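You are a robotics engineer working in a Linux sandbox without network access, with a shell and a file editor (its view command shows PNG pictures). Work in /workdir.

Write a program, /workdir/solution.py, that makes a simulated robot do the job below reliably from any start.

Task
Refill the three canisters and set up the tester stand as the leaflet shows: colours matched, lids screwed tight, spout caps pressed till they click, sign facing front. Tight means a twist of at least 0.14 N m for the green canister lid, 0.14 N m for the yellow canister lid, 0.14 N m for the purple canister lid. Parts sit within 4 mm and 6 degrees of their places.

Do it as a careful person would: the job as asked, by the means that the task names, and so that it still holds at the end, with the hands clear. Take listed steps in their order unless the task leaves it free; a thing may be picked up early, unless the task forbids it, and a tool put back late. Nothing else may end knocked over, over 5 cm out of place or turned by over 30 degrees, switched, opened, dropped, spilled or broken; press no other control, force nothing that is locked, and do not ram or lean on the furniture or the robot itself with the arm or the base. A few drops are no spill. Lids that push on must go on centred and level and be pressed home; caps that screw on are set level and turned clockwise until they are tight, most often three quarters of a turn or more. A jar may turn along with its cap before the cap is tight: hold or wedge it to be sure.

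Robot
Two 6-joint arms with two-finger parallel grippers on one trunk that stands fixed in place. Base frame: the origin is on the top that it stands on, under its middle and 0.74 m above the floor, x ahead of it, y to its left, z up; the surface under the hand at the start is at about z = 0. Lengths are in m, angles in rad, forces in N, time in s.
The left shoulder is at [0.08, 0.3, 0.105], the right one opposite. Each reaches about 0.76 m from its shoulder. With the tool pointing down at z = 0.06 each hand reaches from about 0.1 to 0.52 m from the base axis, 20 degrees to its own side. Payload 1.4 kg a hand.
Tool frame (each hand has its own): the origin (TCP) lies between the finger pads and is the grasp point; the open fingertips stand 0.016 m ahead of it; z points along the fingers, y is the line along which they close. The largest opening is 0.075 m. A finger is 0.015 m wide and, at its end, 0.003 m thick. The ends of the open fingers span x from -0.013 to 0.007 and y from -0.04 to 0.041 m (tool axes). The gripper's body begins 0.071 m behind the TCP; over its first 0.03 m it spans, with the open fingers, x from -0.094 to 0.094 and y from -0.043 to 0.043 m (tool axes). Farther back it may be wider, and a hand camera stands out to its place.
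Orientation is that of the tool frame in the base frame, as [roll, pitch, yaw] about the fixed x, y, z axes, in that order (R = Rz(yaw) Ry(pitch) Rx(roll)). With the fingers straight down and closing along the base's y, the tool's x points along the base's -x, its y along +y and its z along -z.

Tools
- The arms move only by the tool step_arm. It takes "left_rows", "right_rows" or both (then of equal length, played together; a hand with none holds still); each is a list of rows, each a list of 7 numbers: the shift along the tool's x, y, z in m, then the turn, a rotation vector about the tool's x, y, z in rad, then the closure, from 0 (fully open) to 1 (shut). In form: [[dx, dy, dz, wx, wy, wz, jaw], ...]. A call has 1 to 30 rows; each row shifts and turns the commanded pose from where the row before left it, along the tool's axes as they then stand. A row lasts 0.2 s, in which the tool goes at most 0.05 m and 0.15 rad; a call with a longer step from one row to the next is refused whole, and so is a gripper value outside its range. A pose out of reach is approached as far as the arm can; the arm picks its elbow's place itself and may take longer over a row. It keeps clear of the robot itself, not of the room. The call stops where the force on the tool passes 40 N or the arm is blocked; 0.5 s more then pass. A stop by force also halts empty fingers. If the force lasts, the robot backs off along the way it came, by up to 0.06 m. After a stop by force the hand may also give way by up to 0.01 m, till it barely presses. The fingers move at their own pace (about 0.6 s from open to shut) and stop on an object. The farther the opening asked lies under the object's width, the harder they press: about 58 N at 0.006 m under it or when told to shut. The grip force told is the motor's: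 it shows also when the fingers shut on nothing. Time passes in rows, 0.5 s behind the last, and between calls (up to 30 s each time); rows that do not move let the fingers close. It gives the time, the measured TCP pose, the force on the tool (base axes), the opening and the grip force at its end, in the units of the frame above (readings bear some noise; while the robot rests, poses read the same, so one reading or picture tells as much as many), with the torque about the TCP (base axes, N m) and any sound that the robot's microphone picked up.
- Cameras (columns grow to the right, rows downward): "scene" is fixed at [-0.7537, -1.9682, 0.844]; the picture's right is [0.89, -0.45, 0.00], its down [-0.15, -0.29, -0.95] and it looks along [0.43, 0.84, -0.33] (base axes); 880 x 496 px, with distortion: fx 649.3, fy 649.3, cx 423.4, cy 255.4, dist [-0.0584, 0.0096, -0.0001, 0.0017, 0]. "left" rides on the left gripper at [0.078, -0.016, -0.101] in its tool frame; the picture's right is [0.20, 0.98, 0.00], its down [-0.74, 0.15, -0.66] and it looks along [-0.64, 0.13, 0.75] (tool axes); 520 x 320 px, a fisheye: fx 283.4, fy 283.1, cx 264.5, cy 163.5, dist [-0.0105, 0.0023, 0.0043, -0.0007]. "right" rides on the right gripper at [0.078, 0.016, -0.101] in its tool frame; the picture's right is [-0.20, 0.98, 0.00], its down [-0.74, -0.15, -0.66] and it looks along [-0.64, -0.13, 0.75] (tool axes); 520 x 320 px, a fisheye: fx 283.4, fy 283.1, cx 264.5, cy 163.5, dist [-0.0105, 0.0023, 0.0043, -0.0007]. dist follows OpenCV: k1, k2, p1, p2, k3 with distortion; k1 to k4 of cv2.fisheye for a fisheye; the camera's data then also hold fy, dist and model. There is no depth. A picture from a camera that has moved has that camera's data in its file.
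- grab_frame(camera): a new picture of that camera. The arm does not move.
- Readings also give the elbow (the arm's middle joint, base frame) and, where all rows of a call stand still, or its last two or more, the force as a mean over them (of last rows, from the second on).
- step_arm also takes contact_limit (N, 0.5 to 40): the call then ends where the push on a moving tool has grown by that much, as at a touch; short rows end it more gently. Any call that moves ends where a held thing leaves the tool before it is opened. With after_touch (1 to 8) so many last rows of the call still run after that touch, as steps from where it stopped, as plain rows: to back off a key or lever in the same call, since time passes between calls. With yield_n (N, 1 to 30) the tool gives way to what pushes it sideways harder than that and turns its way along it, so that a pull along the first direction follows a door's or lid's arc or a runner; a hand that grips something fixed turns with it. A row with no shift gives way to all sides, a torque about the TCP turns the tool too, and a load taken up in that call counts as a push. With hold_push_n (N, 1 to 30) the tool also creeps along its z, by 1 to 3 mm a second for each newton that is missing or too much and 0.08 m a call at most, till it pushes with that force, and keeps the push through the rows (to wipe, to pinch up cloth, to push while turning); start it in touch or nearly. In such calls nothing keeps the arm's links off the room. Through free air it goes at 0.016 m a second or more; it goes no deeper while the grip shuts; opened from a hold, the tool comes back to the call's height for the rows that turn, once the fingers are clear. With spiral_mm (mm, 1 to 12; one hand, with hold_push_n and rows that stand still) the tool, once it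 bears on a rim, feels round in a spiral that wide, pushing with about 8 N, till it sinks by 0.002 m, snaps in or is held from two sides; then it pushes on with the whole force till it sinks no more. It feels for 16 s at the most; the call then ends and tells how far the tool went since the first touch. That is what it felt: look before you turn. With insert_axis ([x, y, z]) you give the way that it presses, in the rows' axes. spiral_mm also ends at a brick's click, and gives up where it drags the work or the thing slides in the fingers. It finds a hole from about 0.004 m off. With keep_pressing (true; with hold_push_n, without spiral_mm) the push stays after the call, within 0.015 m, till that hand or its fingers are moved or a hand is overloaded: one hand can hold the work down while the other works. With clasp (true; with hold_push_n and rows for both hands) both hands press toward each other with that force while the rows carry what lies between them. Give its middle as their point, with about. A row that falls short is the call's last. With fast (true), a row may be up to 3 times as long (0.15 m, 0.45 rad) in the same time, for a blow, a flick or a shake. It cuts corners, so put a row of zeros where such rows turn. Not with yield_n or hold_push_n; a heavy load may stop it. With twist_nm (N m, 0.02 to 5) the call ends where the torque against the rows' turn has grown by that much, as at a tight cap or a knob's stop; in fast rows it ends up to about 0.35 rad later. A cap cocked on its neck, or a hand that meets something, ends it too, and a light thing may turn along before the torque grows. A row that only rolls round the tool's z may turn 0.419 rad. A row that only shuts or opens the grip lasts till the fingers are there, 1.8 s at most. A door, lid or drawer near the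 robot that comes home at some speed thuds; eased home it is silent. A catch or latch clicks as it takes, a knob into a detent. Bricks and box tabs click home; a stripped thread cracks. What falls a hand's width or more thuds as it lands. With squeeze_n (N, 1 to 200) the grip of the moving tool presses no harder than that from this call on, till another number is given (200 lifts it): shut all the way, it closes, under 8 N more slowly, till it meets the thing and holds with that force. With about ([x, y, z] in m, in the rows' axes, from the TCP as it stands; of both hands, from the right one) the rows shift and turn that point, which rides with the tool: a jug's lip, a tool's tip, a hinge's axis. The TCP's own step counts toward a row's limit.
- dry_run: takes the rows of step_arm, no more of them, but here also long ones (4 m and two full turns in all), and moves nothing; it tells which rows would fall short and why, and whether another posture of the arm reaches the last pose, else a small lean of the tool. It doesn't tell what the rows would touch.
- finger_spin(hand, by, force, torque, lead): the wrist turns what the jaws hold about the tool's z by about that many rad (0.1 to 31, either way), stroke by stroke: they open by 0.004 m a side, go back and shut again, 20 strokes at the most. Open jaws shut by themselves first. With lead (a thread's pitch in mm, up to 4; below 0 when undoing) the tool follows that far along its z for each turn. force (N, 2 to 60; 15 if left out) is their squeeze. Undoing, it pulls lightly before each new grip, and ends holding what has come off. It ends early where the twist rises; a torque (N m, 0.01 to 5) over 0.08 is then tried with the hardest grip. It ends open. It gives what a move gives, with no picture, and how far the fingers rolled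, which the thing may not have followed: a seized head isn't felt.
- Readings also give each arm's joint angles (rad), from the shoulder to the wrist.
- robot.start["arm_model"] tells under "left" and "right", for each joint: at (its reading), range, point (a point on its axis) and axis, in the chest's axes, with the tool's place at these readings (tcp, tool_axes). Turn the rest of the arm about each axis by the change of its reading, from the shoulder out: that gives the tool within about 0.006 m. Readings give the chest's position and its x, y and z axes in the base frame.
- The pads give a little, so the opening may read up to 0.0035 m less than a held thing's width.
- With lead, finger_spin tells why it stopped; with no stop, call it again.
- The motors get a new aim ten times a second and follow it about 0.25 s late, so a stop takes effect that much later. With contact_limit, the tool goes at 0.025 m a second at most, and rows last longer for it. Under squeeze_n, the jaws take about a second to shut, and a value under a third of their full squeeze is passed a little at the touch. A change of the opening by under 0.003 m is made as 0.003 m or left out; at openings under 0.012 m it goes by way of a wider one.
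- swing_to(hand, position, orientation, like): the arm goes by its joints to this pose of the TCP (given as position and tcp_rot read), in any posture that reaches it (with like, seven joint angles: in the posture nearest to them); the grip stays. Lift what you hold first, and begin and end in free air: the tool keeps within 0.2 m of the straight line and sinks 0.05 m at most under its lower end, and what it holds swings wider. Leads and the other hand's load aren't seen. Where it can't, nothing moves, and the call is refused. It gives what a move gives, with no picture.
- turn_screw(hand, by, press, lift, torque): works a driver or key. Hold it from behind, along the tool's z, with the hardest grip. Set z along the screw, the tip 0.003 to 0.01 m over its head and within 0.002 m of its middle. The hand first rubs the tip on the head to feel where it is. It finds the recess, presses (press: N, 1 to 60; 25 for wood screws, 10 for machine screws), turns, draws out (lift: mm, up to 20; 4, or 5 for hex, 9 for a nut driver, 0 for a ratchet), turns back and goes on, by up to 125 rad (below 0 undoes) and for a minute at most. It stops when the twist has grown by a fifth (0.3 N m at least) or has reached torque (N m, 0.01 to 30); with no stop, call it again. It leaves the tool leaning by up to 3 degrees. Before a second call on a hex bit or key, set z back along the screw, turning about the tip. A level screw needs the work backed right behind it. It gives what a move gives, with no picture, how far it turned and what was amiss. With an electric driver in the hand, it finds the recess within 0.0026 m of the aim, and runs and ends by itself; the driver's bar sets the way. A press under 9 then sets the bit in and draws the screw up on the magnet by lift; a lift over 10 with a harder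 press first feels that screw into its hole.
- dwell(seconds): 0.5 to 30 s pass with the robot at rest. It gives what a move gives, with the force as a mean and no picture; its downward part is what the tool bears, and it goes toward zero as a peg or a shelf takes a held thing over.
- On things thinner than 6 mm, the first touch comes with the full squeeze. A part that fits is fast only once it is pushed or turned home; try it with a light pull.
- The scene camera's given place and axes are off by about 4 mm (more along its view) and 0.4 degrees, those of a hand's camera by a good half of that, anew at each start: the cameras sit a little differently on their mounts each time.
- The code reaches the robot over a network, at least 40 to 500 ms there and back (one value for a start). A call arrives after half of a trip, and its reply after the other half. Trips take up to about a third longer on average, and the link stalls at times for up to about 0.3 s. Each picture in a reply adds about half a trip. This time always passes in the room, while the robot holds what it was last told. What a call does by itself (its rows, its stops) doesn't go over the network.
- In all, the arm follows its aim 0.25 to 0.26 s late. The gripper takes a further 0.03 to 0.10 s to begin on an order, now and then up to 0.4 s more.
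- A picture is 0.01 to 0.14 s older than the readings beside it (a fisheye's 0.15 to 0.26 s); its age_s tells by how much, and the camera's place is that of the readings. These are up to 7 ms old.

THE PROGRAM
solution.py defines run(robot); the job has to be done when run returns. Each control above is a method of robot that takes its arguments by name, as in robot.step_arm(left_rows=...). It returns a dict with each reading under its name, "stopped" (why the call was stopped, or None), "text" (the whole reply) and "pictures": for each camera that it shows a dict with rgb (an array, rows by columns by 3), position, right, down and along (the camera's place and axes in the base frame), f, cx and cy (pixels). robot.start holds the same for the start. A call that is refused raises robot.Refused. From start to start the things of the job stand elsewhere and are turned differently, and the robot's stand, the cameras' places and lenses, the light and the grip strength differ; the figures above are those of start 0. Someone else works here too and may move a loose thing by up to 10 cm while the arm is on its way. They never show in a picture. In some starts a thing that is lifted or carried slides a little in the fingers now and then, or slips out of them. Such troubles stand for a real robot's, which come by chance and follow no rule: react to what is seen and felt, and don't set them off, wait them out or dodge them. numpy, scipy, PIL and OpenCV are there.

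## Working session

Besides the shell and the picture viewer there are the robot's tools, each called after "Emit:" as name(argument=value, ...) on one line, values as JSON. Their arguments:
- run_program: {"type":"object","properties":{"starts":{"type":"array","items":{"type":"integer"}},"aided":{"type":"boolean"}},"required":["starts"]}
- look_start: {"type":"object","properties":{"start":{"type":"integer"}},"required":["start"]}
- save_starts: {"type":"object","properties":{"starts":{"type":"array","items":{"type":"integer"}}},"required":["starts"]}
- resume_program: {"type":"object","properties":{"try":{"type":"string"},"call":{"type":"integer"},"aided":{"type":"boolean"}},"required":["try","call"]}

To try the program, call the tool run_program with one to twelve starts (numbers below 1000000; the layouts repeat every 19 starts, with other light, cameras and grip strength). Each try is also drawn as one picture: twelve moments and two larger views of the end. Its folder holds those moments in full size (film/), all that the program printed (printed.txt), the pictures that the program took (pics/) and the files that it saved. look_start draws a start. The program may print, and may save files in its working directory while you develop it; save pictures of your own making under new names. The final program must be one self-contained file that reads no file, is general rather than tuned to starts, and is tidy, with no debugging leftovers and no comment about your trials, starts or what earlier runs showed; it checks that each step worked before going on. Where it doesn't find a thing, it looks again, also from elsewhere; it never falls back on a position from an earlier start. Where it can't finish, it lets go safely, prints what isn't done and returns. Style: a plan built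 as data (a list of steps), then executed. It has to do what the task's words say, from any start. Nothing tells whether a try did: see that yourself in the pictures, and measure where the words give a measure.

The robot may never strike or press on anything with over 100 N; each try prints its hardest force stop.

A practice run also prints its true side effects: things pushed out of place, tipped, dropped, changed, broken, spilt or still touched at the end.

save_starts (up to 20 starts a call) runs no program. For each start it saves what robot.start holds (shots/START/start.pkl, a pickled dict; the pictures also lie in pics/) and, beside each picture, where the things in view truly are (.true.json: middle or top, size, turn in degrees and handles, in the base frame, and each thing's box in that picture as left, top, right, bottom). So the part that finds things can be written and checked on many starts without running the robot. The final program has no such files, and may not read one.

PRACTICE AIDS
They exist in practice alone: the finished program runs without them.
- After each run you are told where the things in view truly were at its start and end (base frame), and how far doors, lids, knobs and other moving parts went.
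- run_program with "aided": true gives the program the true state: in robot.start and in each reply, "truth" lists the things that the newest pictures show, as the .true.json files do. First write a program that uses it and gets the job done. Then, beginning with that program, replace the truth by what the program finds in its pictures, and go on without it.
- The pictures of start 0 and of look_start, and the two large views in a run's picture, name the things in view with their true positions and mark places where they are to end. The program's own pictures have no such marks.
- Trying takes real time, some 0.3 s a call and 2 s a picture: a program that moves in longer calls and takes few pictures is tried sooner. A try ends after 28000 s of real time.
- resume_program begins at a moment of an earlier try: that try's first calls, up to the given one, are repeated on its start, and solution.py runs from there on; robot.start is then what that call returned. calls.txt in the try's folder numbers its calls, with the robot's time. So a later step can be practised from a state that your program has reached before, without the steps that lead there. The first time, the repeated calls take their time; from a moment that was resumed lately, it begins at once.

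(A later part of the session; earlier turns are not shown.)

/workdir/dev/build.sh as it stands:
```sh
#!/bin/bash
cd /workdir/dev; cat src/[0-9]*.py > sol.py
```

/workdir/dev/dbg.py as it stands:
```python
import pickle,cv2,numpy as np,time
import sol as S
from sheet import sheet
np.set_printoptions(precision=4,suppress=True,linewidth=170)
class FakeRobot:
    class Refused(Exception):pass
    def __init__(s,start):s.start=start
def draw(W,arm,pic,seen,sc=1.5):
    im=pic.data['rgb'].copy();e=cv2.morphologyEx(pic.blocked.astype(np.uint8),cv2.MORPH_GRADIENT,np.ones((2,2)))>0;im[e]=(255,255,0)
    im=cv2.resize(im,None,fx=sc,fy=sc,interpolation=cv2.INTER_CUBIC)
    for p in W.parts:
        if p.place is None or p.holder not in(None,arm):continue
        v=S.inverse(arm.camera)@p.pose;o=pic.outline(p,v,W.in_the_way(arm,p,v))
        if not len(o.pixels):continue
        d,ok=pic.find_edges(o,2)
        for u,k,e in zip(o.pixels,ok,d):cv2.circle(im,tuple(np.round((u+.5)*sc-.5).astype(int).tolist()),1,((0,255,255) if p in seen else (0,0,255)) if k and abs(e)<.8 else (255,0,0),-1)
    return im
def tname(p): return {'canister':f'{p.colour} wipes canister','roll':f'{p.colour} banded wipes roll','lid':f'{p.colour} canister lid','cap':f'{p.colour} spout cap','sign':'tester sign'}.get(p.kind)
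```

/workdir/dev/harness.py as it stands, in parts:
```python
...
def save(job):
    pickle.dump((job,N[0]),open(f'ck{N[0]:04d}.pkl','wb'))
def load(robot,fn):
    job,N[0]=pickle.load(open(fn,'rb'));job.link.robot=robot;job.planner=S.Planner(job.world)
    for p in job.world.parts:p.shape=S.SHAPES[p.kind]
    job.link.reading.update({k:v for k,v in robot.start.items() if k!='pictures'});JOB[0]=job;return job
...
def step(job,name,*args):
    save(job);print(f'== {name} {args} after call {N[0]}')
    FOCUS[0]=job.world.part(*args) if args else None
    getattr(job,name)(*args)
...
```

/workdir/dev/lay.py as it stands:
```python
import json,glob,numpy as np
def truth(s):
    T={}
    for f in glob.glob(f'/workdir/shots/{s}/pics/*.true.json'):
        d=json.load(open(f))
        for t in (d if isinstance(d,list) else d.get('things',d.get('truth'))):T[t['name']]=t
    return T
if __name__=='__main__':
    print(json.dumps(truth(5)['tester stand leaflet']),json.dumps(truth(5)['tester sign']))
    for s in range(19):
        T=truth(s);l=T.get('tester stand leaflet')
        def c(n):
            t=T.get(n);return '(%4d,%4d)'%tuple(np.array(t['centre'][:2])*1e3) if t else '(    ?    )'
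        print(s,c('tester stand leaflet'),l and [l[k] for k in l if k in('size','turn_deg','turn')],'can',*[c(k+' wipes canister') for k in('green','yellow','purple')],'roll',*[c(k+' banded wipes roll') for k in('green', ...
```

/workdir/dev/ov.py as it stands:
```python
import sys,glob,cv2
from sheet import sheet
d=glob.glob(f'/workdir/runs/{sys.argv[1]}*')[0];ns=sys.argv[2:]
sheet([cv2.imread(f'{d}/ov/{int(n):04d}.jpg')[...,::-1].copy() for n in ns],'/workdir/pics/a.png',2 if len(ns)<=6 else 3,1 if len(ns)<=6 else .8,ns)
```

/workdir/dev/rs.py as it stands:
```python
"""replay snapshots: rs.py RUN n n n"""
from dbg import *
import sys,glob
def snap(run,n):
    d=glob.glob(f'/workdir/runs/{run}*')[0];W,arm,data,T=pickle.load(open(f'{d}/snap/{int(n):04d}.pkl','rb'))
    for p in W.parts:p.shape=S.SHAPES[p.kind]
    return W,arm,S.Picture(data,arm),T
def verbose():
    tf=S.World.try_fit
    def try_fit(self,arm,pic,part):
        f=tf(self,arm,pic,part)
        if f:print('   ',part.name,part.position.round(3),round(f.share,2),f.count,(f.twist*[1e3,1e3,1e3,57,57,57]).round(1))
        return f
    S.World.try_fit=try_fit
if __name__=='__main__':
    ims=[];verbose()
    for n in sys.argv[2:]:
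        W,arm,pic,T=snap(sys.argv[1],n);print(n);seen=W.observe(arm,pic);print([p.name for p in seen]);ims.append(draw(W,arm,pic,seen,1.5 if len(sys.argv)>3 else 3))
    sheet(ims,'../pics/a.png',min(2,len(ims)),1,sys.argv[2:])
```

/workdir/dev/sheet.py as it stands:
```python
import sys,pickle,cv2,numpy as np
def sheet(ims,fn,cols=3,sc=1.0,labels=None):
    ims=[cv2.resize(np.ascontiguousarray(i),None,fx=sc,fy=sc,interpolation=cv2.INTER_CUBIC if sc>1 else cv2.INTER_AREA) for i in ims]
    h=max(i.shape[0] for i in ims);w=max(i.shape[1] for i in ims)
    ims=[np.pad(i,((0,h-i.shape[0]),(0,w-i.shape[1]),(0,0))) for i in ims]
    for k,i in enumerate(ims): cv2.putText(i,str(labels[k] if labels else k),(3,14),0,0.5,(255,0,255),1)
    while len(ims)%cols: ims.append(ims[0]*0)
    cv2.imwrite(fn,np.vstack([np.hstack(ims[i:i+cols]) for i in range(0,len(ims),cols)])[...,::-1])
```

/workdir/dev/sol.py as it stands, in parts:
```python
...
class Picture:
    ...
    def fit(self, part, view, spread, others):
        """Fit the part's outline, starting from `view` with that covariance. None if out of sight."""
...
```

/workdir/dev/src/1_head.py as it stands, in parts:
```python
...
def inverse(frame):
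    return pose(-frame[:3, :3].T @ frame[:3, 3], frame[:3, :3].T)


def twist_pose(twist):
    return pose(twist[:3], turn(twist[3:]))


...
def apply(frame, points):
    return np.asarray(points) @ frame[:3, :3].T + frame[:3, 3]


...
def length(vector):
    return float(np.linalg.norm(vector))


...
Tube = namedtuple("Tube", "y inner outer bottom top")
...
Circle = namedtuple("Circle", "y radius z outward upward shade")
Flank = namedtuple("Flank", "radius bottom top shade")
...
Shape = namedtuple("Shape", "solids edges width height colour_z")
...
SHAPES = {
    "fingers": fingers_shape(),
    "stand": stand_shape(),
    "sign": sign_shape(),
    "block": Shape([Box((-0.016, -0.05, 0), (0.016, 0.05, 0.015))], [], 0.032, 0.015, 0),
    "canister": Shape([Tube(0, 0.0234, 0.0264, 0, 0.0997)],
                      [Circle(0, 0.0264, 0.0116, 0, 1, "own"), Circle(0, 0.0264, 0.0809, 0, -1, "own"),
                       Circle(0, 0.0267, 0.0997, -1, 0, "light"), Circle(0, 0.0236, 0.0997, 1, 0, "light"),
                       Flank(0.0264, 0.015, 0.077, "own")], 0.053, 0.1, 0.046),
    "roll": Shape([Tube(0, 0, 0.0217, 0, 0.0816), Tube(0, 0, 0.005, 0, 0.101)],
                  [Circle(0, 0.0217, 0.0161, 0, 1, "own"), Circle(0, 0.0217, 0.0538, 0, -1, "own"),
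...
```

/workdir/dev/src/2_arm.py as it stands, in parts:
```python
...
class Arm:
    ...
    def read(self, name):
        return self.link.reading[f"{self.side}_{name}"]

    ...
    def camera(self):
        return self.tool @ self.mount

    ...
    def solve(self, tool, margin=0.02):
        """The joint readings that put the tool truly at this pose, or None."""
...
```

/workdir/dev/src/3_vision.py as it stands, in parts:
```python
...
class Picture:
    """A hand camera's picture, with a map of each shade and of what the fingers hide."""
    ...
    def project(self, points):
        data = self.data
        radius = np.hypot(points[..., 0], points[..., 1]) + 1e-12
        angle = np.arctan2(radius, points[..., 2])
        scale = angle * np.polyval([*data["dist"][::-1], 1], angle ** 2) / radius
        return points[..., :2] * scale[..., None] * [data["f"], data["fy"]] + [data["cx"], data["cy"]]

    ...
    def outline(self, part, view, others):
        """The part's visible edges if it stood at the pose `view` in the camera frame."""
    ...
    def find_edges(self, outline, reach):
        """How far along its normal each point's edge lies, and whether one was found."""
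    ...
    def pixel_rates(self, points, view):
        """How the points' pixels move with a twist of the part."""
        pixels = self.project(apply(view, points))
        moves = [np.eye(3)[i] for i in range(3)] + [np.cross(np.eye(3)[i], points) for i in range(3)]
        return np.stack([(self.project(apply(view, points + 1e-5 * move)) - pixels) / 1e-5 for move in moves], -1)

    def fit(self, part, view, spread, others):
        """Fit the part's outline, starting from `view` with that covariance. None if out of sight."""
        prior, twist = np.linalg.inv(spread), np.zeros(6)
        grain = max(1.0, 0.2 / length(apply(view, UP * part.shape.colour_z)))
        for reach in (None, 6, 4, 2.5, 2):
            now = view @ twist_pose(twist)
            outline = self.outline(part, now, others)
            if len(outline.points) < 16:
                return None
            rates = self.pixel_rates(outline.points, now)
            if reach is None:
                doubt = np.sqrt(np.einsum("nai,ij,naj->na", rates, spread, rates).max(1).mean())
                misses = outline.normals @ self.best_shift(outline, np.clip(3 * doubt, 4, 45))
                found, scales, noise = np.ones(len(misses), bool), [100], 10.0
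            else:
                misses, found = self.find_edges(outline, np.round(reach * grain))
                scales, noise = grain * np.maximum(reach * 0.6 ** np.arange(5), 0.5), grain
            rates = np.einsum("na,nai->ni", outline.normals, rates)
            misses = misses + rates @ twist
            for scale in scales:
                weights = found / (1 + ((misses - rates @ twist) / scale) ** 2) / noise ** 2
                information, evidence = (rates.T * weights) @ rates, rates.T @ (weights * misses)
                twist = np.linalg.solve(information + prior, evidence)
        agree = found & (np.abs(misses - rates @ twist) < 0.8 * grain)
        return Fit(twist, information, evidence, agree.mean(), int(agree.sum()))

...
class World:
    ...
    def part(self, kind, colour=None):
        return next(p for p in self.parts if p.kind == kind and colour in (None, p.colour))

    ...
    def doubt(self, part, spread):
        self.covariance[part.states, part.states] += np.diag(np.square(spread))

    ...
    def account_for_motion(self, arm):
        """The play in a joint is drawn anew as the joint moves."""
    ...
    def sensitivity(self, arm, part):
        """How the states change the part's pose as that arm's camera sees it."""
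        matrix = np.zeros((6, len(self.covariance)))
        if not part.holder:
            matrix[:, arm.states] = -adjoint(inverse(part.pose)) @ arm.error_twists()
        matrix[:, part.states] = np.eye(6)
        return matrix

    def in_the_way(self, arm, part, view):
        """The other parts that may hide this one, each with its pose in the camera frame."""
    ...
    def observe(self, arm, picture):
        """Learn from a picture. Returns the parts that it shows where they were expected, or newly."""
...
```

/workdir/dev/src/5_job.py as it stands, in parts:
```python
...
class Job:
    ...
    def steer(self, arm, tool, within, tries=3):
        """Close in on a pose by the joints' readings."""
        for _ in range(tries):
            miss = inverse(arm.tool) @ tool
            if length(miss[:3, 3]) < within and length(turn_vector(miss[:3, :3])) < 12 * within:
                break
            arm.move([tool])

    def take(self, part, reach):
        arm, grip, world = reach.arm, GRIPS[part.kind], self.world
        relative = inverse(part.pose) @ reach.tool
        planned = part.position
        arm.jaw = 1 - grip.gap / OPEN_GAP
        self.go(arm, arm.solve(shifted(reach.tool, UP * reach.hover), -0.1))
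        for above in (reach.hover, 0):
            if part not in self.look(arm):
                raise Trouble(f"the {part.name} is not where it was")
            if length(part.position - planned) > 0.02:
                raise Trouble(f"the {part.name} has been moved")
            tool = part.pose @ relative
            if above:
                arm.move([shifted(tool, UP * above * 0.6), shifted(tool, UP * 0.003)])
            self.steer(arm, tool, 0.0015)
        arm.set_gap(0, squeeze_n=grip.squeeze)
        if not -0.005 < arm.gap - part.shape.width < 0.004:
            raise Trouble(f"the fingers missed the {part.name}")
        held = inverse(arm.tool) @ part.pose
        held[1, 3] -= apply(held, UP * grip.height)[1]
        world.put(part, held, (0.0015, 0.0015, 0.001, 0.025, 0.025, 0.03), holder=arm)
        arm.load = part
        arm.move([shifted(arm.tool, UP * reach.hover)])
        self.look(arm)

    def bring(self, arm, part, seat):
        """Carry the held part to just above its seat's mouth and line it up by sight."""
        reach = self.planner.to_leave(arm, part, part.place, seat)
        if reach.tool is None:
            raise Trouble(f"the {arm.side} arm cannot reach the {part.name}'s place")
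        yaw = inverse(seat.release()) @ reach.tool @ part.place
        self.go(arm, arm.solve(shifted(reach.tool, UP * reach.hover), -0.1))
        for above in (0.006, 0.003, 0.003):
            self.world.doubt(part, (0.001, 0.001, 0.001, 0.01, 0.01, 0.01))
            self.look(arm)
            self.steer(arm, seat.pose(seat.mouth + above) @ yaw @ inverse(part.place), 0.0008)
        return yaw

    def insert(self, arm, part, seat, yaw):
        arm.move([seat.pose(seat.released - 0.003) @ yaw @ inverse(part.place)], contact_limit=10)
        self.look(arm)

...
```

Emit:
run_program(starts=[5], aided=true)

```text
start 5: the program ran to its end; ended at 197 s after 118 calls; force stops 0; side effects: none; picture: runs/009_start5/film.png
truly, at the start (base frame, m): green wipes canister middle [0.415, 0.334, 0.05], turned -91.0 degrees; green banded wipes roll middle [0.168, -0.121, 0.051], turned -60.0 degrees; yellow wipes canister middle [0.414, 0.424, 0.05], turned -52.0 degrees; yellow banded wipes roll middle [0.426, 0.036, 0.051], turned 80.0 degrees; purple wipes canister middle [0.452, 0.18, 0.05], turned -180.0 degrees; purple banded wipes roll middle [0.401, -0.269, 0.051], turned 162.0 degrees; tester sign middle [0.167, 0.059, 0.028], turned -100.0 degrees; green canister lid middle [0.305, 0.476, 0.012], turned -97.0 degrees; green spout cap middle [0.376, -0.166, 0.007], turned -164.0 degrees; yellow canister lid middle [0.207, 0.222, 0.012], turned -72.0 degrees; yellow spout cap middle [0.296, -0.166, 0.007], turned -12.0 degrees; purple canister lid middle [0.325, 0.333, 0.012], turned -84.0 degrees; purple spout cap middle [0.332, -0.317, 0.007], turned -108.0 degrees; black end cap middle [0.315, -0.525, 0.009], turned -98.0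 degrees; tester stand leaflet middle [0.589, -0.08, 0.133], turned -91.0 degrees; slotted block middle [0.167, 0.059, 0.008], turned -100.0 degrees
truly, at the end (base frame, m): green wipes canister middle [0.336, 0.125, 0.056], turned -120.0 degrees; green banded wipes roll middle [0.168, -0.121, 0.051], turned -60.0 degrees; yellow wipes canister middle [0.337, 0.03, 0.056], turned -111.0 degrees; yellow banded wipes roll middle [0.426, 0.036, 0.051], turned 80.0 degrees; purple wipes canister middle [0.336, -0.066, 0.056], turned 136.0 degrees; purple banded wipes roll middle [0.401, -0.269, 0.051], turned 162.0 degrees; tester sign middle [0.167, 0.059, 0.028], turned -100.0 degrees; green canister lid middle [0.305, 0.476, 0.012], turned -97.0 degrees; green spout cap middle [0.376, -0.166, 0.007], turned -164.0 degrees; yellow canister lid middle [0.207, 0.222, 0.012], turned -72.0 degrees; yellow spout cap middle [0.296, -0.166, 0.007], turned -12.0 degrees; purple canister lid middle [0.325, 0.333, 0.012], turned -84.0 degrees; purple spout cap middle [0.332, -0.317, 0.007], turned -108.0 degrees; slotted block middle [0.167, 0.059, 0.008], turned -100.0 degrees; tester stand leaflet middle [0.589, -0.08, 0.133], turned -91.0 degrees; black end cap middle [0.315, -0.525, 0.009], turned -98.0 degrees
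ok 118
```

```bash
cd /workdir; grep -v "/travel" runs/009_start5/trace.txt | cut -c1-220
```

```text
== survey () after call 0
#4 look l d10.6/1.62 [grol sta gcan yrol ylid ycan pcan plid]
#7 look l d9.7/0.61 [ sta pcan grol yrol gcap]
#9 look l d5.8/1.24 [ sta plid gcan ycan pcan yrol glid]
#11 look l d1.0/0.24 [ sta plid gcan ycan pcan grol yrol gcap ycap]
#13 look l d1.1/0.31 [ sta glid ylid plid gcan pcan grol yrol ycap]
#15 look l d1.4/0.43 [glid plid gcan ycan]
#18 look r d12.5/3.38 [ sta grol gcap ycap prol pcap rsig]
#20 look r d1.7/0.83 [ sta pcan grol yrol prol gcap ycap pcap rsig]
#22 look r d2.1/0.36 [ sta grol prol gcap ycap pcap]
#24 look r d3.3/0.35 [prol]
#26 look r d2.7/0.36 [ sta yrol prol gcap pcap]
#28 look r d0.9/0.31 [ sta ylid yrol prol gcap ycap pcap rsig]
#30 look r d0.7/0.12 [ sta yrol prol gcap ycap pcap rsig]
#32 look r d0.6/0.19 [prol]
== place ('canister', 'green') after call 33
#35 look l d2.2/0.34 [gcan ycan pcan] true[0.415, 0.334, 0.05] tilt0
#36 place/take/move 2 l p[404.4 333.7 88.1] F[0. 1. 3.] M[-0.01, 0.07, 0.01] g74.9/0.0 
#37 place/take/steer/move 1 l p[402. 334.9 80.6] F[1. 0. 2.] M[-0.08, 0.03, 0.0] g74.9/0.0 
#38 place/take/steer/move 1 l p[404.3 335.9 80.7] F[2. 0. 1.] M[-0.02, 0.01, 0.03] g74.9/0.1 
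#39 place/take/steer/move 1 l p[403.9 335.5 80.7] F[ 1. -0. 1.] M[-0.01, -0.01, 0.01] g74.9/0.1 
#40 look l d0.2/0.17 [glid gcan ycan pcan] true[0.415, 0.334, 0.05] tilt0
#41 place/take/steer/move 1 l p[403.8 336.  80.6] F[1. 0. 0.] M[-0.05, 0.02, 0.02] g74.9/0.1 
#42 place/take/steer/move 1 l p[403.1 335.9 80.6] F[-1. -0. -1.] M[0.01, -0.04, 0.03] g74.9/0.1 
#43 place/take/steer/move 1 l p[404.2 336.  81.6] F[-1. 0. -1.] M[0.02, 0.0, 0.01] g74.9/0.0 
#44 place/take/set_gap 1 {'squeeze_n': 18} l p[404.2 335.6 81.6] F[ 0. -0. 0.] M[0.02, -0.02, 0.01] g52.3/14.2 
#45 place/take/move 2 l p[404.9 335.3 140.7] F[-2. -0. -3.] M[0.01, -0.07, -0.01] g52.3/14.1 
#46 look l d0.1/0.07 [gcan ycan pcan] held[-1.2 0.2 6.5] true[0.416, 0.334, 0.11] tilt0
#48 look l d0.6/0.16 [ sta gcan pcan prol gcap ycap pcap] seat[ 1.8 -5.8 47.2] tilt[-1.7 1.6] held[-0.3 -0.2 4.3] true[0.338, 0.12, 0.101] tilt1
#49 place/bring/steer/move 1 l p[327.3 127.9 113.3] F[ 0. -0. -0.] M[0.01, 0.04, 0.01] g52.3/14.2 
#50 place/bring/steer/move 1 l p[330.9 126.8 110. ] F[-2. 1. -0.] M[0.01, 0.02, 0.02] g52.3/14.5 
#51 place/bring/steer/move 1 l p[330.9 126.8 110.5] F[ 0. -1. 0.] M[-0.01, 0.01, 0.03] g52.3/14.6 
#52 look l d0.8/0.22 [ sta plid gcan pcan prol gcap ycap pcap] seat[-0.4 -0.5 25. ] tilt[ 0.2 -0.4] held[-0.1 -0.2 3.9] true[0.338, 0.123, 0.078] tilt1
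#53 place/bring/steer/move 1 l p[331.4 128.6 109.2] F[ 4. -4. 2.] M[0.04, -0.01, 0.05] g52.3/14.9 
#54 place/bring/steer/move 1 l p[330.5 127.4 108.9] F[ 0. -0. -1.] M[-0.01, 0.03, 0.04] g52.3/14.7 
#55 place/bring/steer/move 1 l p[330.5 127.4 108.9] F[-0. 0. -2.] M[-0.02, -0.03, 0.0] g52.3/14.1 
#56 look l d0.3/0.11 [ sta plid gcan pcan prol gcap ycap pcap] seat[ 0.2 0.6 23.7] tilt[ 0.3 -0.1] held[-0.4 -0.1 4.6] true[0.338, 0.125, 0.078] tilt1
#57 place/bring/steer/move 1 l p[330.9 127.7 112. ] F[ 1. -1. 0.] M[0.02, -0.01, 0.0] g52.3/15.1 
#58 place/bring/steer/move 1 l p[329.6 127.4 111.4] F[-1. 1. -2.] M[-0.02, -0.01, -0.03] g52.3/14.6 
#59 place/bring/steer/move 1 l p[329. 127.8 111.4] F[-1. 1. -2.] M[0.0, -0.02, -0.02] g52.3/14.4 
#60 place/insert/move 1 {'contact_limit': 10} l p[329.9 127.7 89.6] F[ 0. -0. 1.] M[0.02, 0.05, 0.01] g52.3/14.6 
#61 look l d0.4/0.14 [ sta plid gcan pcan yrol prol gcap ycap] seat[-0.1 0.3 4.9] tilt[-0.1 0.2] held[-0.3 -0.1 4.4] true[0.337, 0.125, 0.059] tilt1
#62 place/let_go/set_gap 1 l p[331.3 127.1 88.9] F[ 2. -1. 1.] M[0.01, 0.08, 0.04] g67.1/0.0 
#63 look l d0.5/0.04 [ sta gcan pcan yrol prol gcap ycap] seat[0.1 1. 2.5] tilt[-1.3 0.3] true[0.336, 0.125, 0.056] tilt0
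#64 place/let_go/move 2 l p[330.3 126.4 142. ] F[-3. 3. -2.] M[-0.05, 0.0, 0.02] g67.1/0.0 
#65 look l d0.6/0.07 [ sta plid gcan pcan yrol prol gcap ycap pcap] seat[-0.7 1.  2.2] tilt[-0.6 0.1] true[0.336, 0.125, 0.056] tilt0
== place ('canister', 'yellow') after call 65
#67 look l d0.6/0.17 [ycan] true[0.414, 0.424, 0.05] tilt0
#68 place/take/move 2 l p[405. 424.7 90.6] F[ 0. -1. 2.] M[0.0, 0.05, 0.04] g74.9/0.1 
#69 place/take/steer/move 1 l p[402.3 424.8 81.5] F[ 1. -1. 2.] M[-0.01, 0.04, 0.03] g74.9/0.1 
#70 place/take/steer/move 1 l p[402. 425. 79.] F[1. 1. 2.] M[0.0, 0.04, -0.02] g74.9/0.1 
#71 place/take/steer/move 1 l p[401.8 424.1 78.9] F[3. 0. 1.] M[0.02, 0.02, -0.02] g74.9/0.1 
#72 look l d1.1/0.13 [glid ycan] true[0.414, 0.424, 0.05] tilt0
#73 place/take/steer/move 1 l p[401.5 423.4 79.7] F[ 2. 1. -0.] M[0.03, -0.02, -0.03] g74.9/0.1 
#74 place/take/steer/move 1 l p[401. 422.7 81.8] F[-0. 0. -1.] M[0.01, 0.02, -0.05] g74.9/0.0 
#75 place/take/steer/move 1 l p[402.1 423.4 82.3] F[-2. -2. -2.] M[0.05, -0.07, 0.02] g74.9/0.0 
#76 place/take/set_gap 1 {'squeeze_n': 18} l p[402.7 423.9 85.3] F[-2. -1. -1.] M[0.05, -0.02, -0.03] g52.3/14.4 
#77 place/take/move 2 l p[400.8 423.7 145.4] F[-4. -2. -3.] M[0.01, -0.04, 0.0] g52.3/14.7 
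#78 look l d0.2/0.02 [ycan] held[-1.4 0.3 11.6] true[0.412, 0.424, 0.111] tilt0
#80 look l d1.3/0.38 [ sta gcan ycan pcan grol yrol prol gcap ycap pcap] seat[-2.  2.8 37. ] tilt[ 0.2 -0.1] held[-1.5 0.5 12. ] true[0.334, 0.032, 0.095] tilt0
#81 place/bring/steer/move 1 l p[330.  33.4 123.6] F[-0. 0. 0.] M[0.02, 0.03, 0.02] g52.3/14.5 
#82 place/bring/steer/move 1 l p[329.4 33.8 117.8] F[ 1. -1. 1.] M[0.0, 0.06, 0.01] g52.3/14.6 
#83 place/bring/steer/move 1 l p[329.  33.1 117.8] F[ 1. -1. 0.] M[0.0, -0.02, -0.02] g52.3/14.5 
#84 look l d0.9/0.17 [ sta gcan ycan pcan grol yrol prol gcap ycap pcap] seat[-0.  0.2 25.1] tilt[ 0.4 -0.3] held[-1.6 0.5 12. ] true[0.336, 0.03, 0.083] tilt0
#85 look l d0.1/0.01 [ sta gcan ycan pcan grol yrol prol gcap ycap pcap] seat[ 0.  0.2 25. ] tilt[ 0.4 -0.2] held[-1.6 0.5 12. ] true[0.336, 0.03, 0.083] tilt0
#86 place/insert/move 1 {'contact_limit': 10} l p[330.5 33.3 90.5] F[ 3. -2. 2.] M[-0.02, 0.06, 0.01] g52.3/14.0 
#87 look l d0.3/0.04 [ sta gcan ycan pcan yrol gcap ycap pcap] seat[ 1. -0.3 -1.6] tilt[ 0. -0.2] held[-1.6 0.5 12.1] true[0.337, 0.029, 0.056] tilt0
#88 place/let_go/set_gap 1 l p[330.6 34.2 90.2] F[ 2. -2. 1.] M[0.02, 0.04, -0.01] g67.1/0.0 
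#89 look l d1.2/0.16 [ sta gcan ycan pcan yrol ycap pcap] seat[ 0.9 1.1 -0.8] tilt[-0. -0.7] true[0.337, 0.03, 0.056] tilt0
#90 place/let_go/move 2 l p[330.6 31.5 153.8] F[-2. 4. -1.] M[-0.03, 0.0, -0.02] g67.1/0.2 
#91 look l d1.1/0.25 [ sta gcan ycan pcan grol yrol prol gcap ycap pcap] seat[ 0.7 1.2 -0.3] tilt[-0.1 -0.6] true[0.337, 0.03, 0.056] tilt0
== place ('canister', 'purple') after call 91
#93 look l d0.7/0.27 [pcan yrol] true[0.452, 0.18, 0.05] tilt0
#94 place/take/move 2 l p[443.3 183.9 88.3] F[ 5. -1. 2.] M[0.03, 0.1, -0.06] g74.9/0.0 
#95 place/take/steer/move 1 l p[441.1 184.5 82.3] F[ 5. -2. 1.] M[0.04, 0.06, -0.03] g74.9/0.0 
#96 look l d0.6/0.11 [pcan yrol] true[0.452, 0.18, 0.05] tilt0
#97 place/take/set_gap 1 {'squeeze_n': 18} l p[441.6 184.1 81.5] F[ 1. 0. -0.] M[-0.03, 0.0, -0.03] g51.9/14.0 
#98 place/take/move 2 l p[438.7 184.1 134.1] F[-3. 1. -3.] M[-0.07, -0.06, -0.01] g51.9/14.3 
#99 look l d0.3/0.05 [pcan yrol] held[-2.1 -0.1 7.4] true[0.449, 0.181, 0.103] tilt1
#101 look l d1.0/0.32 [ sta ycan grol yrol ycap pcap] seat[ 1.3 2.1 38.1] tilt[-0.3 -0.2] held[-2.1 -0.1 7.4] true[0.338, -0.064, 0.094] tilt1
#102 place/bring/steer/move 1 l p[333.6 -60.9 121.2] F[ 1. -1. 1.] M[0.04, 0.02, 0.03] g51.9/14.6 
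#103 place/bring/steer/move 1 l p[330.2 -59.8 109.7] F[2. 0. 1.] M[0.02, -0.02, -0.01] g51.9/14.0 
#104 place/bring/steer/move 1 l p[330.4 -60. 110. ] F[-0. 3. -1.] M[0.0, 0.0, 0.03] g51.9/13.9 
#105 look l d0.5/0.10 [ sta ycan grol yrol prol ycap pcap] seat[-2.4 0.7 23. ] tilt[ 0.5 -0.4] held[-2.1 -0.1 7.4] true[0.335, -0.066, 0.079] tilt1
#106 place/bring/steer/move 1 l p[331.8 -59.8 110. ] F[-1. 2. -1.] M[-0.02, 0.04, -0.01] g51.9/14.2 
#107 place/bring/steer/move 1 l p[330.7 -60. 110.7] F[-1. 2. -2.] M[-0.01, 0.03, -0.02] g51.9/14.3 
#108 place/bring/steer/move 1 l p[332.6 -61. 111.9] F[ 2. -4. 1.] M[0.0, 0.02, 0.05] g51.9/14.1 
#109 look l d0.9/0.12 [ sta ycan pcan yrol prol ycap pcap] seat[ 1. -2.2 24.8] tilt[-0.2 0.3] held[-2.2 0.1 7.5] true[0.337, -0.068, 0.08] tilt0
#110 place/bring/steer/move 1 l p[331.7 -61.2 112.3] F[ 2. -3. 1.] M[0.01, 0.03, -0.01] g51.9/14.7 
#111 place/bring/steer/move 1 l p[331.5 -60.7 112.7] F[ 2. -1. 0.] M[0.02, 0.0, -0.04] g51.9/14.3 
#112 place/bring/steer/move 1 l p[330.2 -57.6 111.6] F[-1. 0. -1.] M[-0.06, 0.0, 0.01] g51.9/14.3 
#113 place/insert/move 1 {'contact_limit': 10} l p[331.2 -59.8 87.2] F[ 3. -4. 3.] M[0.05, 0.07, 0.03] g51.9/14.1 
#114 look l d0.7/0.08 [ sta ycan grol prol ycap pcap] seat[-0.7 -0.1 0.9] tilt[ 0.1 -0.1] held[-2.2 0.1 7.5] true[0.336, -0.066, 0.056] tilt0
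#115 place/let_go/set_gap 1 l p[330. -59.7 87.4] F[ 1. -2. 1.] M[0.01, 0.02, 0.03] g67.1/0.1 
#116 look l d0.3/0.09 [ sta ycan pcan grol prol ycap] seat[ 0.9 -0.5 1.1] tilt[-1.2 0.5] true[0.336, -0.066, 0.056] tilt0
#117 place/let_go/move 2 l p[330.9 -60.5 150.9] F[-3. 5. -3.] M[-0.06, -0.03, -0.01] g67.1/0.1 
#118 look l d0.5/0.13 [ sta pcan grol yrol prol ycap pcap] seat[ 0.3 -0.4 1. ] tilt[-0.9 0.4] true[0.336, -0.066, 0.056] tilt0
```

```bash
cd /workdir/dev; python3 ov.py 009 46 52 84 105 63 118
```

```text
(no output)
```

View /workdir/pics/a.png

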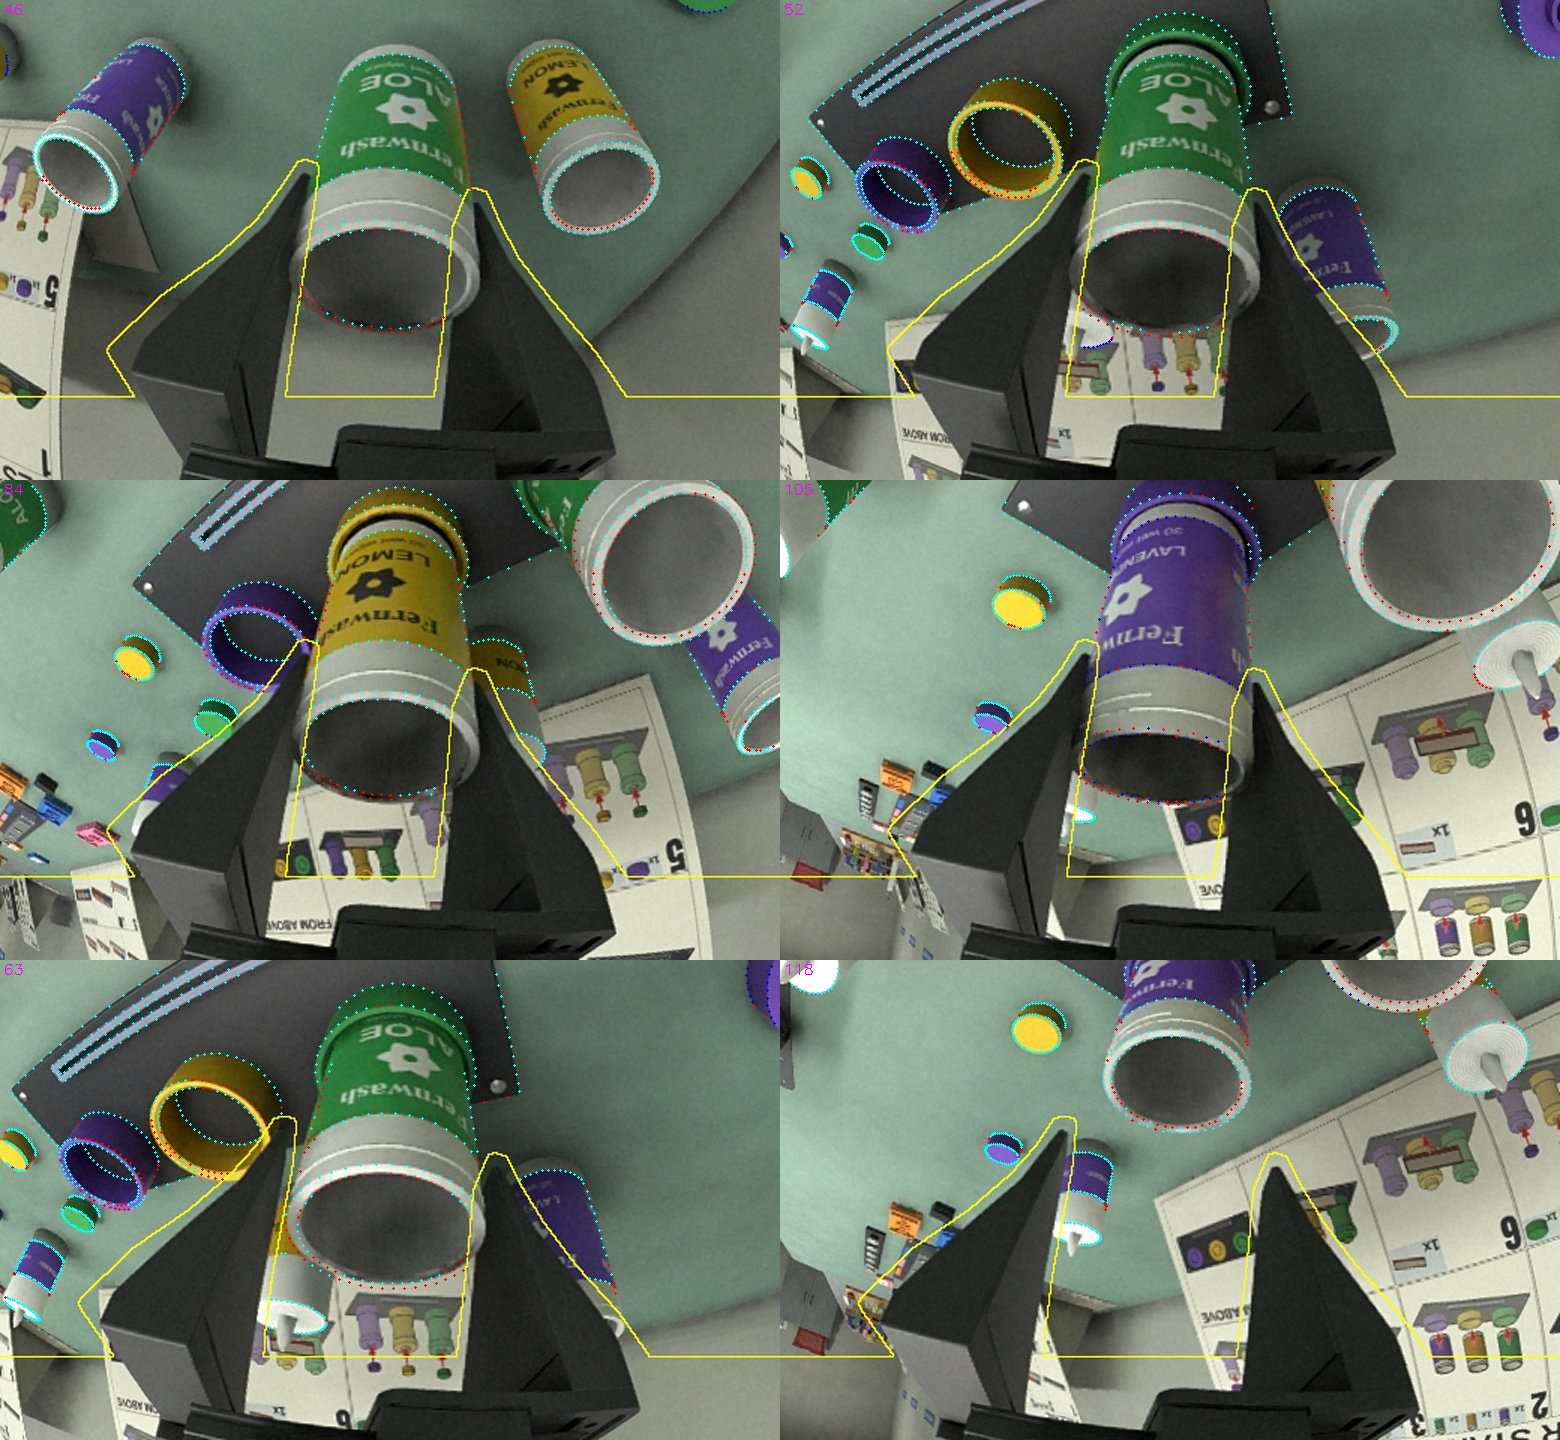

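```bash
cd /workdir/dev; python3 -c "
import lay
for n,t in lay.truth(5).items():
    if n.startswith('green') or 'sign' in n or 'block' in n: print(n,t['size'],t['foot_top_z'])"
cat > prof.py <<'E'
from rs import *
# unwrap the rim plane of a standing canister seen from close
ims=[]
for n,c in((84,'green'),(105,'yellow'),(118,'purple'),(65,'green'),(35,'green'),(67,'yellow'),(93,'purple')):
    W,arm,pic,T=snap('009',n);W.observe(arm,pic);p=W.part('canister',c);v=S.inverse(arm.camera)@p.pose
    ang=np.linspace(0,2*np.pi,360)+np.arctan2(*S.inverse(v)[1::-1,3]);r=np.arange(.018,.032,.0001)
    P=np.stack([np.outer(r,np.cos(ang)),np.outer(r,np.sin(ang)),np.full((len(r),len(ang)),.0997)],-1)
    im=cv2.remap(pic.data['rgb'],pic.project(S.apply(v,P)).astype(np.float32),None,cv2.INTER_CUBIC);im=cv2.resize(im,None,fx=2,fy=2)
    for k in range(18,32,2):cv2.putText(im,str(k),(0,(k-18)*20+4),0,.35,(255,0,0));im[(k-18)*20,::6]=(255,0,0)
    ims.append(im);print(n,S.inverse(v)[:3,3])
sheet(ims,'../pics/a.png',2)
E
python3 prof.py
```

```text
green wipes canister [0.054, 0.054, 0.1] [0.0, 0.1]
green banded wipes roll [0.044, 0.044, 0.101] [0.0, 0.101]
tester sign [0.15, 0.003, 0.045] [0.005, 0.05]
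green canister lid [0.062, 0.062, 0.023] [0.0, 0.023]
green spout cap [0.033, 0.033, 0.014] [0.0, 0.014]
slotted block [0.1, 0.032, 0.015] [0.0, 0.015]
84 [-0.0487 -0.07    0.1927]
105 [-0.0304 -0.0614  0.1716]
118 [-0.109   0.0166  0.2095]
65 [-0.0905 -0.0125  0.2191]
35 [-0.096  -0.0112  0.2271]
67 [-0.0899 -0.0405  0.227 ]
93 [-0.1065  0.0128  0.2055]
```

View /workdir/pics/a.png

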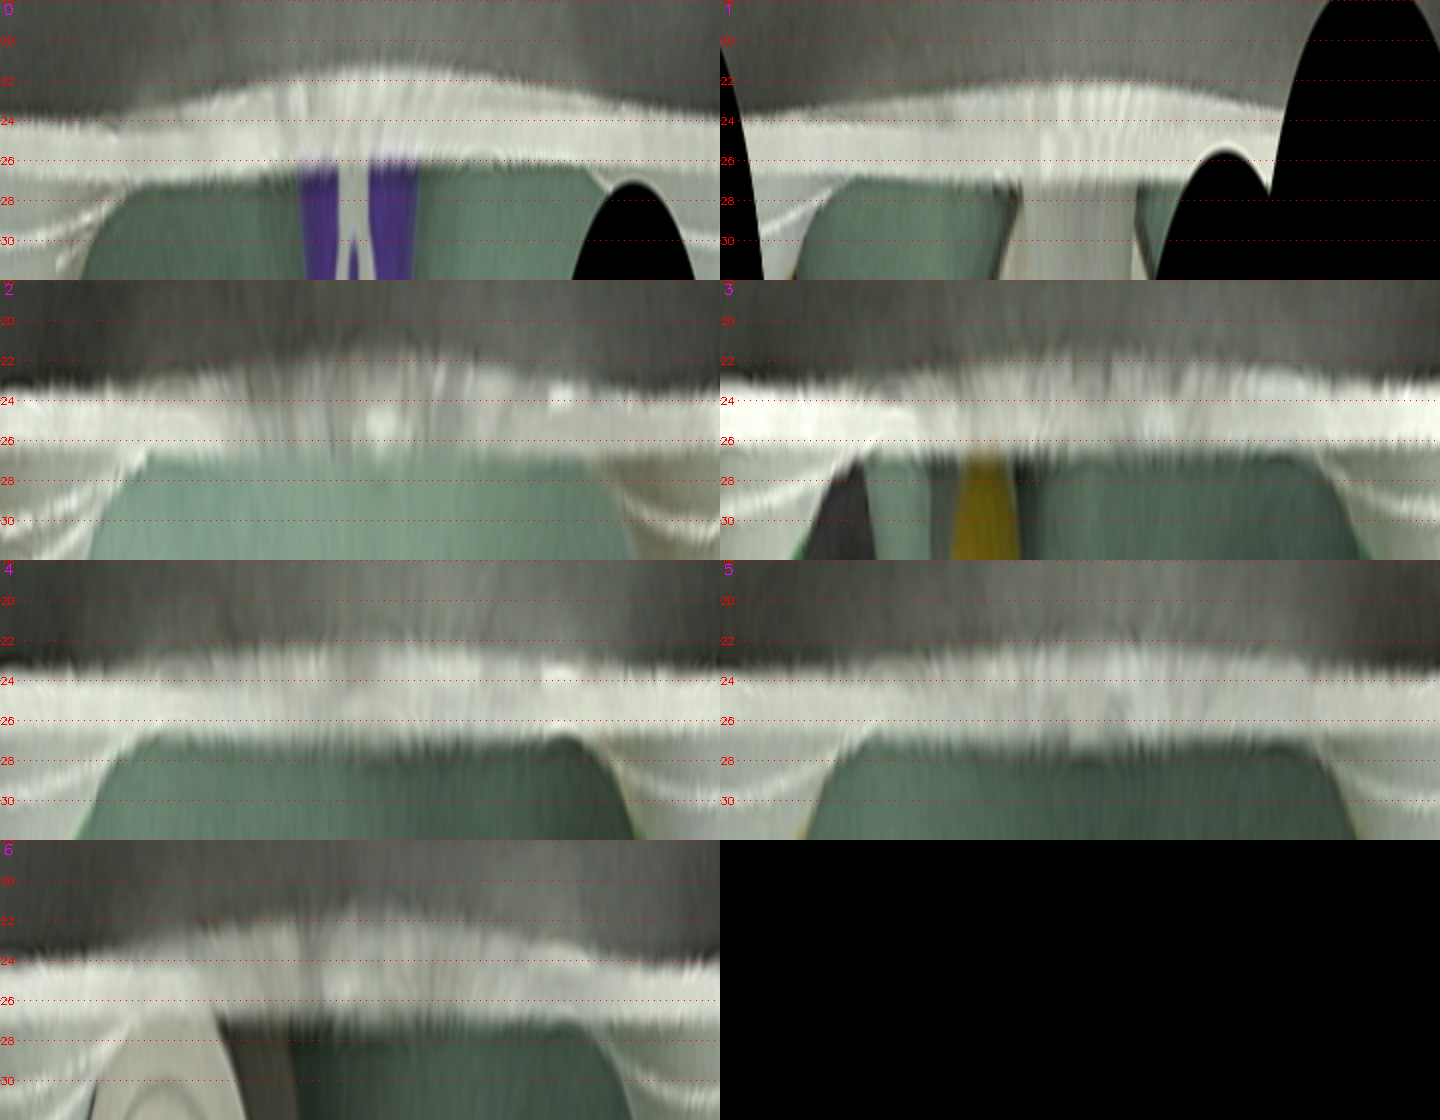

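```bash
cd /workdir/dev; python3 - <<'E'
p='src/1_head.py';s=open(p).read()
s=s.replace('Circle(0, 0.0236, 0.0997, 1, 0, "light"),','Circle(0, 0.0232, 0.0988, 1, 0, "light"), Circle(0, 0.026, 0, 0, 1, "light"),')
s=s.replace('Tube(0, 0.0234, 0.0264, 0, 0.0997)','Tube(0, 0.0238, 0.026, 0, 0.099)')
open(p,'w').write(s)
E
./build.sh; cat > dims.py <<'E'
"""dims.py KIND maxdist run run ..: fit each edge's radius and height"""
from rs import *
import os
kind=sys.argv[1];md=float(sys.argv[2]);D=[]
for run in sys.argv[3:]:
  for d in glob.glob(f'/workdir/runs/{run}*'):
    for f in sorted(glob.glob(d+'/snap/*.pkl'))[12:]:
        W,arm,data,T=pickle.load(open(f,'rb'))
        for p in W.parts:p.shape=S.SHAPES[p.kind]
        ps=[p for p in W.parts if p.kind==kind and p.place is not None and p.holder in(None,arm) and S.length(p.position-arm.camera[:3,3])<md and not(kind=='roll' and p.support)]
        if not ps:continue
        pic=S.Picture(data,arm);W.account_for_motion(arm)
        for p in ps:
            m=W.sensitivity(arm,p);v=S.inverse(arm.camera)@p.pose
            D.append((pic,p,v,(m@W.covariance@m.T+S.FIT_NOISE)*(30 if p.holder or p.support else 2),W.in_the_way(arm,p,v)))
        if len(D)>110:break
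sh=S.SHAPES[kind];E=list(sh.edges);idx=[(i,k) for i,e in enumerate(E) for k in(('radius','z') if isinstance(e,S.Circle) else ('radius',) if isinstance(e,S.Flank) else ())]
x=np.zeros(len(idx));print(len(D),'views')
def edges(x):
    F=list(E)
    for (i,k),d in zip(idx,x):F[i]=F[i]._replace(**{k:getattr(F[i],k)+d})
    return F
for it in range(4):
    H=np.eye(len(x))/.001**2;g=-H@x;st=np.zeros((len(E),2));shs=[]
    F=edges(x)
    for pic,p,v,SP,oth in D:
        p.shape=sh._replace(edges=F);f=pic.fit(p,v,SP,oth)
        if not f or f.share<.45:continue
        shs.append(f.share);v=v@S.twist_pose(f.twist);gr=max(1,.2/S.length(S.apply(v,S.UP*sh.colour_z)));R=[];Jp=[];Jt=[];w=[]
        for i,e in enumerate(F):
            p.shape=sh._replace(edges=[e]);o=pic.outline(p,v,oth)
            if not len(o.pixels):continue
            d,ok=pic.find_edges(o,np.round(2.5*gr));rt=np.einsum('na,nai->ni',o.normals,pic.pixel_rates(o.points,v));st[i]+=[(ok&(abs(d)<.8*gr)).sum(),len(d)]
            out=o.points*[1,1,0]-[0,getattr(e,'y',0),0];out/=np.linalg.norm(out,axis=1)[:,None];j=np.zeros((len(d),len(x)))
            for c,(ii,k) in enumerate(idx):
                if ii==i:j[:,c]=rt[:,2] if k=='z' else (rt[:,:3]*out).sum(1)
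            R.append(d+rt@f.twist);Jp.append(j);Jt.append(rt);w.append(ok/(1+(d/(gr*(1.2 if it<2 else .6)))**2)/gr**2)
        R=np.concatenate(R);Jp=np.vstack(Jp);Jt=np.vstack(Jt);w=np.concatenate(w)
        Ci=np.linalg.inv(np.diag(1/np.maximum(w,1e-6))+Jt@SP@Jt.T);H+=Jp.T@Ci@Jp;g+=Jp.T@Ci@R
    x+=np.linalg.solve(H,g);print(it,(x*1e3).round(2),np.percentile(shs,[10,50]).round(2))
for e,s in zip(edges(x),st):print(type(e).__name__,[round(float(v),4) for v in e[:3]] if not isinstance(e,S.Line) else '',e.shade,round(s[0]/max(s[1],1),2),int(s[1]))
E
python3 dims.py canister .25 009
```

```text
50 views
0 [ 0.   -0.97  0.25  0.41  0.06  0.14  0.02  0.09  0.4   0.39  0.23] [0.67 0.8 ]
1 [-0.   -1.05  0.26  0.46  0.04  0.17 -0.    0.11  0.35  0.21  0.31] [0.66 0.81]
2 [-0.   -1.01  0.28  0.46  0.04  0.17 -0.01  0.09  0.37  0.31  0.36] [0.67 0.82]
3 [ 0.01 -0.96  0.3   0.47  0.05  0.16 -0.    0.07  0.37  0.35  0.39] [0.66 0.83]
Circle [0.0, 0.0264, 0.0106] own 0.93 316
Circle [0.0, 0.0267, 0.0814] own 0.82 551
Circle [0.0, 0.0268, 0.0999] light 0.73 1365
Circle [0.0, 0.0232, 0.0989] light 0.88 1534
Circle [0.0, 0.0264, 0.0003] light 0.94 279
Flank [0.0268, 0.015, 0.077] own 0.61 628
```

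```bash
cd /workdir/dev; python3 - <<'E'
p='src/1_head.py';s=open(p).read()
a=s.index('    "canister": Shape(');b=s.index('    "roll": Shape(')
s=s[:a]+'''    "canister": Shape([Tube(0, 0.0238, 0.0262, 0, 0.099)],
                      [Circle(0, 0.0264, 0.0003, 0, 1, "light"), Circle(0, 0.0266, 0.0106, 0, 1, "own"),
                       Circle(0, 0.0267, 0.0814, 0, -1, "own"), Flank(0.0268, 0.015, 0.077, "own"),
                       Circle(0, 0.0268, 0.0999, -1, 0, "light"), Circle(0, 0.0232, 0.0989, 1, 0, "light")], 0.053, 0.1, 0.046),
'''+s[b:]
open(p,'w').write(s)
p='src/5_job.py';s=open(p).read()
s=s.replace("self.steer(arm, tool, 0.0015)","self.steer(arm, tool, 0.0025, 2)")
s=s.replace("for above in (0.006, 0.003, 0.003):","for above in (0.007, 0.004):").replace("@ inverse(part.place), 0.0008)","@ inverse(part.place), 0.001, 2)")
s=s.replace("            self.world.doubt(part, (0.001, 0.001, 0.001, 0.01, 0.01, 0.01))\n","")
open(p,'w').write(s)
E
./build.sh
cat > ../solution.py <<'E'
import sys;sys.path.insert(0,'/workdir/dev')
from harness import *
@guard
def run(robot):
    job=load(robot,'/workdir/runs/009_start5/ck0118.pkl')
    for c in S.COLOURS: step(job,'place','roll',c)
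    step(job,'place','lid','green')
    save(job)
E
```

```text
(no output)
```

Emit:
resume_program(try="009_start5", call=118, aided=true)

```text
start 5: the program ran to its end; ended at 204 s after 5 calls; force stops 0; side effects: none; picture: runs/010_start5/film.png
truly, at the start (base frame, m): green wipes canister middle [0.415, 0.334, 0.05], turned -91.0 degrees; green banded wipes roll middle [0.168, -0.121, 0.051], turned -60.0 degrees; yellow wipes canister middle [0.414, 0.424, 0.05], turned -52.0 degrees; yellow banded wipes roll middle [0.426, 0.036, 0.051], turned 80.0 degrees; purple wipes canister middle [0.452, 0.18, 0.05], turned -180.0 degrees; purple banded wipes roll middle [0.401, -0.269, 0.051], turned 162.0 degrees; tester sign middle [0.167, 0.059, 0.028], turned -100.0 degrees; green canister lid middle [0.305, 0.476, 0.012], turned -97.0 degrees; green spout cap middle [0.376, -0.166, 0.007], turned -164.0 degrees; yellow canister lid middle [0.207, 0.222, 0.012], turned -72.0 degrees; yellow spout cap middle [0.296, -0.166, 0.007], turned -12.0 degrees; purple canister lid middle [0.325, 0.333, 0.012], turned -84.0 degrees; purple spout cap middle [0.332, -0.317, 0.007], turned -108.0 degrees; black end cap middle [0.315, -0.525, 0.009], turned -98.0 degrees; tester stand leaflet middle [0.589, -0.08, 0.133], turned -91.0 degrees; slotted block middle [0.167, 0.059, 0.008], turned -100.0 degrees
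truly, at the end (base frame, m): green wipes canister middle [0.336, 0.125, 0.056], turned -120.0 degrees; green banded wipes roll middle [0.168, -0.121, 0.051], turned -60.0 degrees; yellow wipes canister middle [0.337, 0.03, 0.056], turned -111.0 degrees; yellow banded wipes roll middle [0.426, 0.036, 0.051], turned 80.0 degrees; purple wipes canister middle [0.336, -0.066, 0.056], turned 136.0 degrees; purple banded wipes roll middle [0.401, -0.269, 0.051], turned 162.0 degrees; tester sign middle [0.167, 0.059, 0.028], turned -100.0 degrees; green canister lid middle [0.305, 0.476, 0.012], turned -97.0 degrees; green spout cap middle [0.376, -0.166, 0.007], turned -164.0 degrees; yellow spout cap middle [0.296, -0.166, 0.007], turned -12.0 degrees; purple canister lid middle [0.325, 0.333, 0.012], turned -84.0 degrees; purple spout cap middle [0.332, -0.317, 0.007], turned -108.0 degrees; slotted block middle [0.167, 0.059, 0.008], turned -100.0 degrees; tester stand leaflet middle [0.589, -0.08, 0.133], turned -91.0 degrees; black end cap middle [0.315, -0.525, 0.009], turned -98.0 degrees
1056, in take
    raise Trouble(f"the {part.name} is not where it was")
sol.Trouble: the green roll is not where it was
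 123
```

```bash
cd /workdir; ls -d runs/01*; grep -v "/travel" runs/010*/trace.txt | grep -v "steer/move" | cut -c1-220
```

```text
runs/010_start5
== place ('roll', 'green') after call 118
#120 look l d1.4/0.46 [ sta pcan grol prol gcap ycap pcap] true[0.168, -0.121, 0.051] tilt0
#121 place/take/move 2 l p[ 163. -116.6  83.7] F[ 1. -5. 1.] M[0.1, 0.01, 0.04] g71.8/0.0 
#123 look l d1.4/0.33 [ sta pcan gcap ycap pcap] true[0.168, -0.121, 0.051] tilt0
Traceback (most recent call last):
  File "/workdir/dev/harness.py", line 53, in run
    try: f(robot);msg='ok'
         ~^^^^^^^
  File "solution.py", line 6, in run
    for c in S.COLOURS: step(job,'place','roll',c)
                        ~~~~^^^^^^^^^^^^^^^^^^^^^^
  File "/workdir/dev/harness.py", line 49, in step
    getattr(job,name)(*args)
    ~~~~~~~~~~~~~~~~~^^^^^^^
  File "/workdir/dev/sol.py", line 1113, in place
    self.take(part, reach)
    ~~~~~~~~~^^^^^^^^^^^^^
  File "/workdir/dev/sol.py", line 1056, in take
    raise Trouble(f"the {part.name} is not where it was")
sol.Trouble: the green roll is not where it was
```

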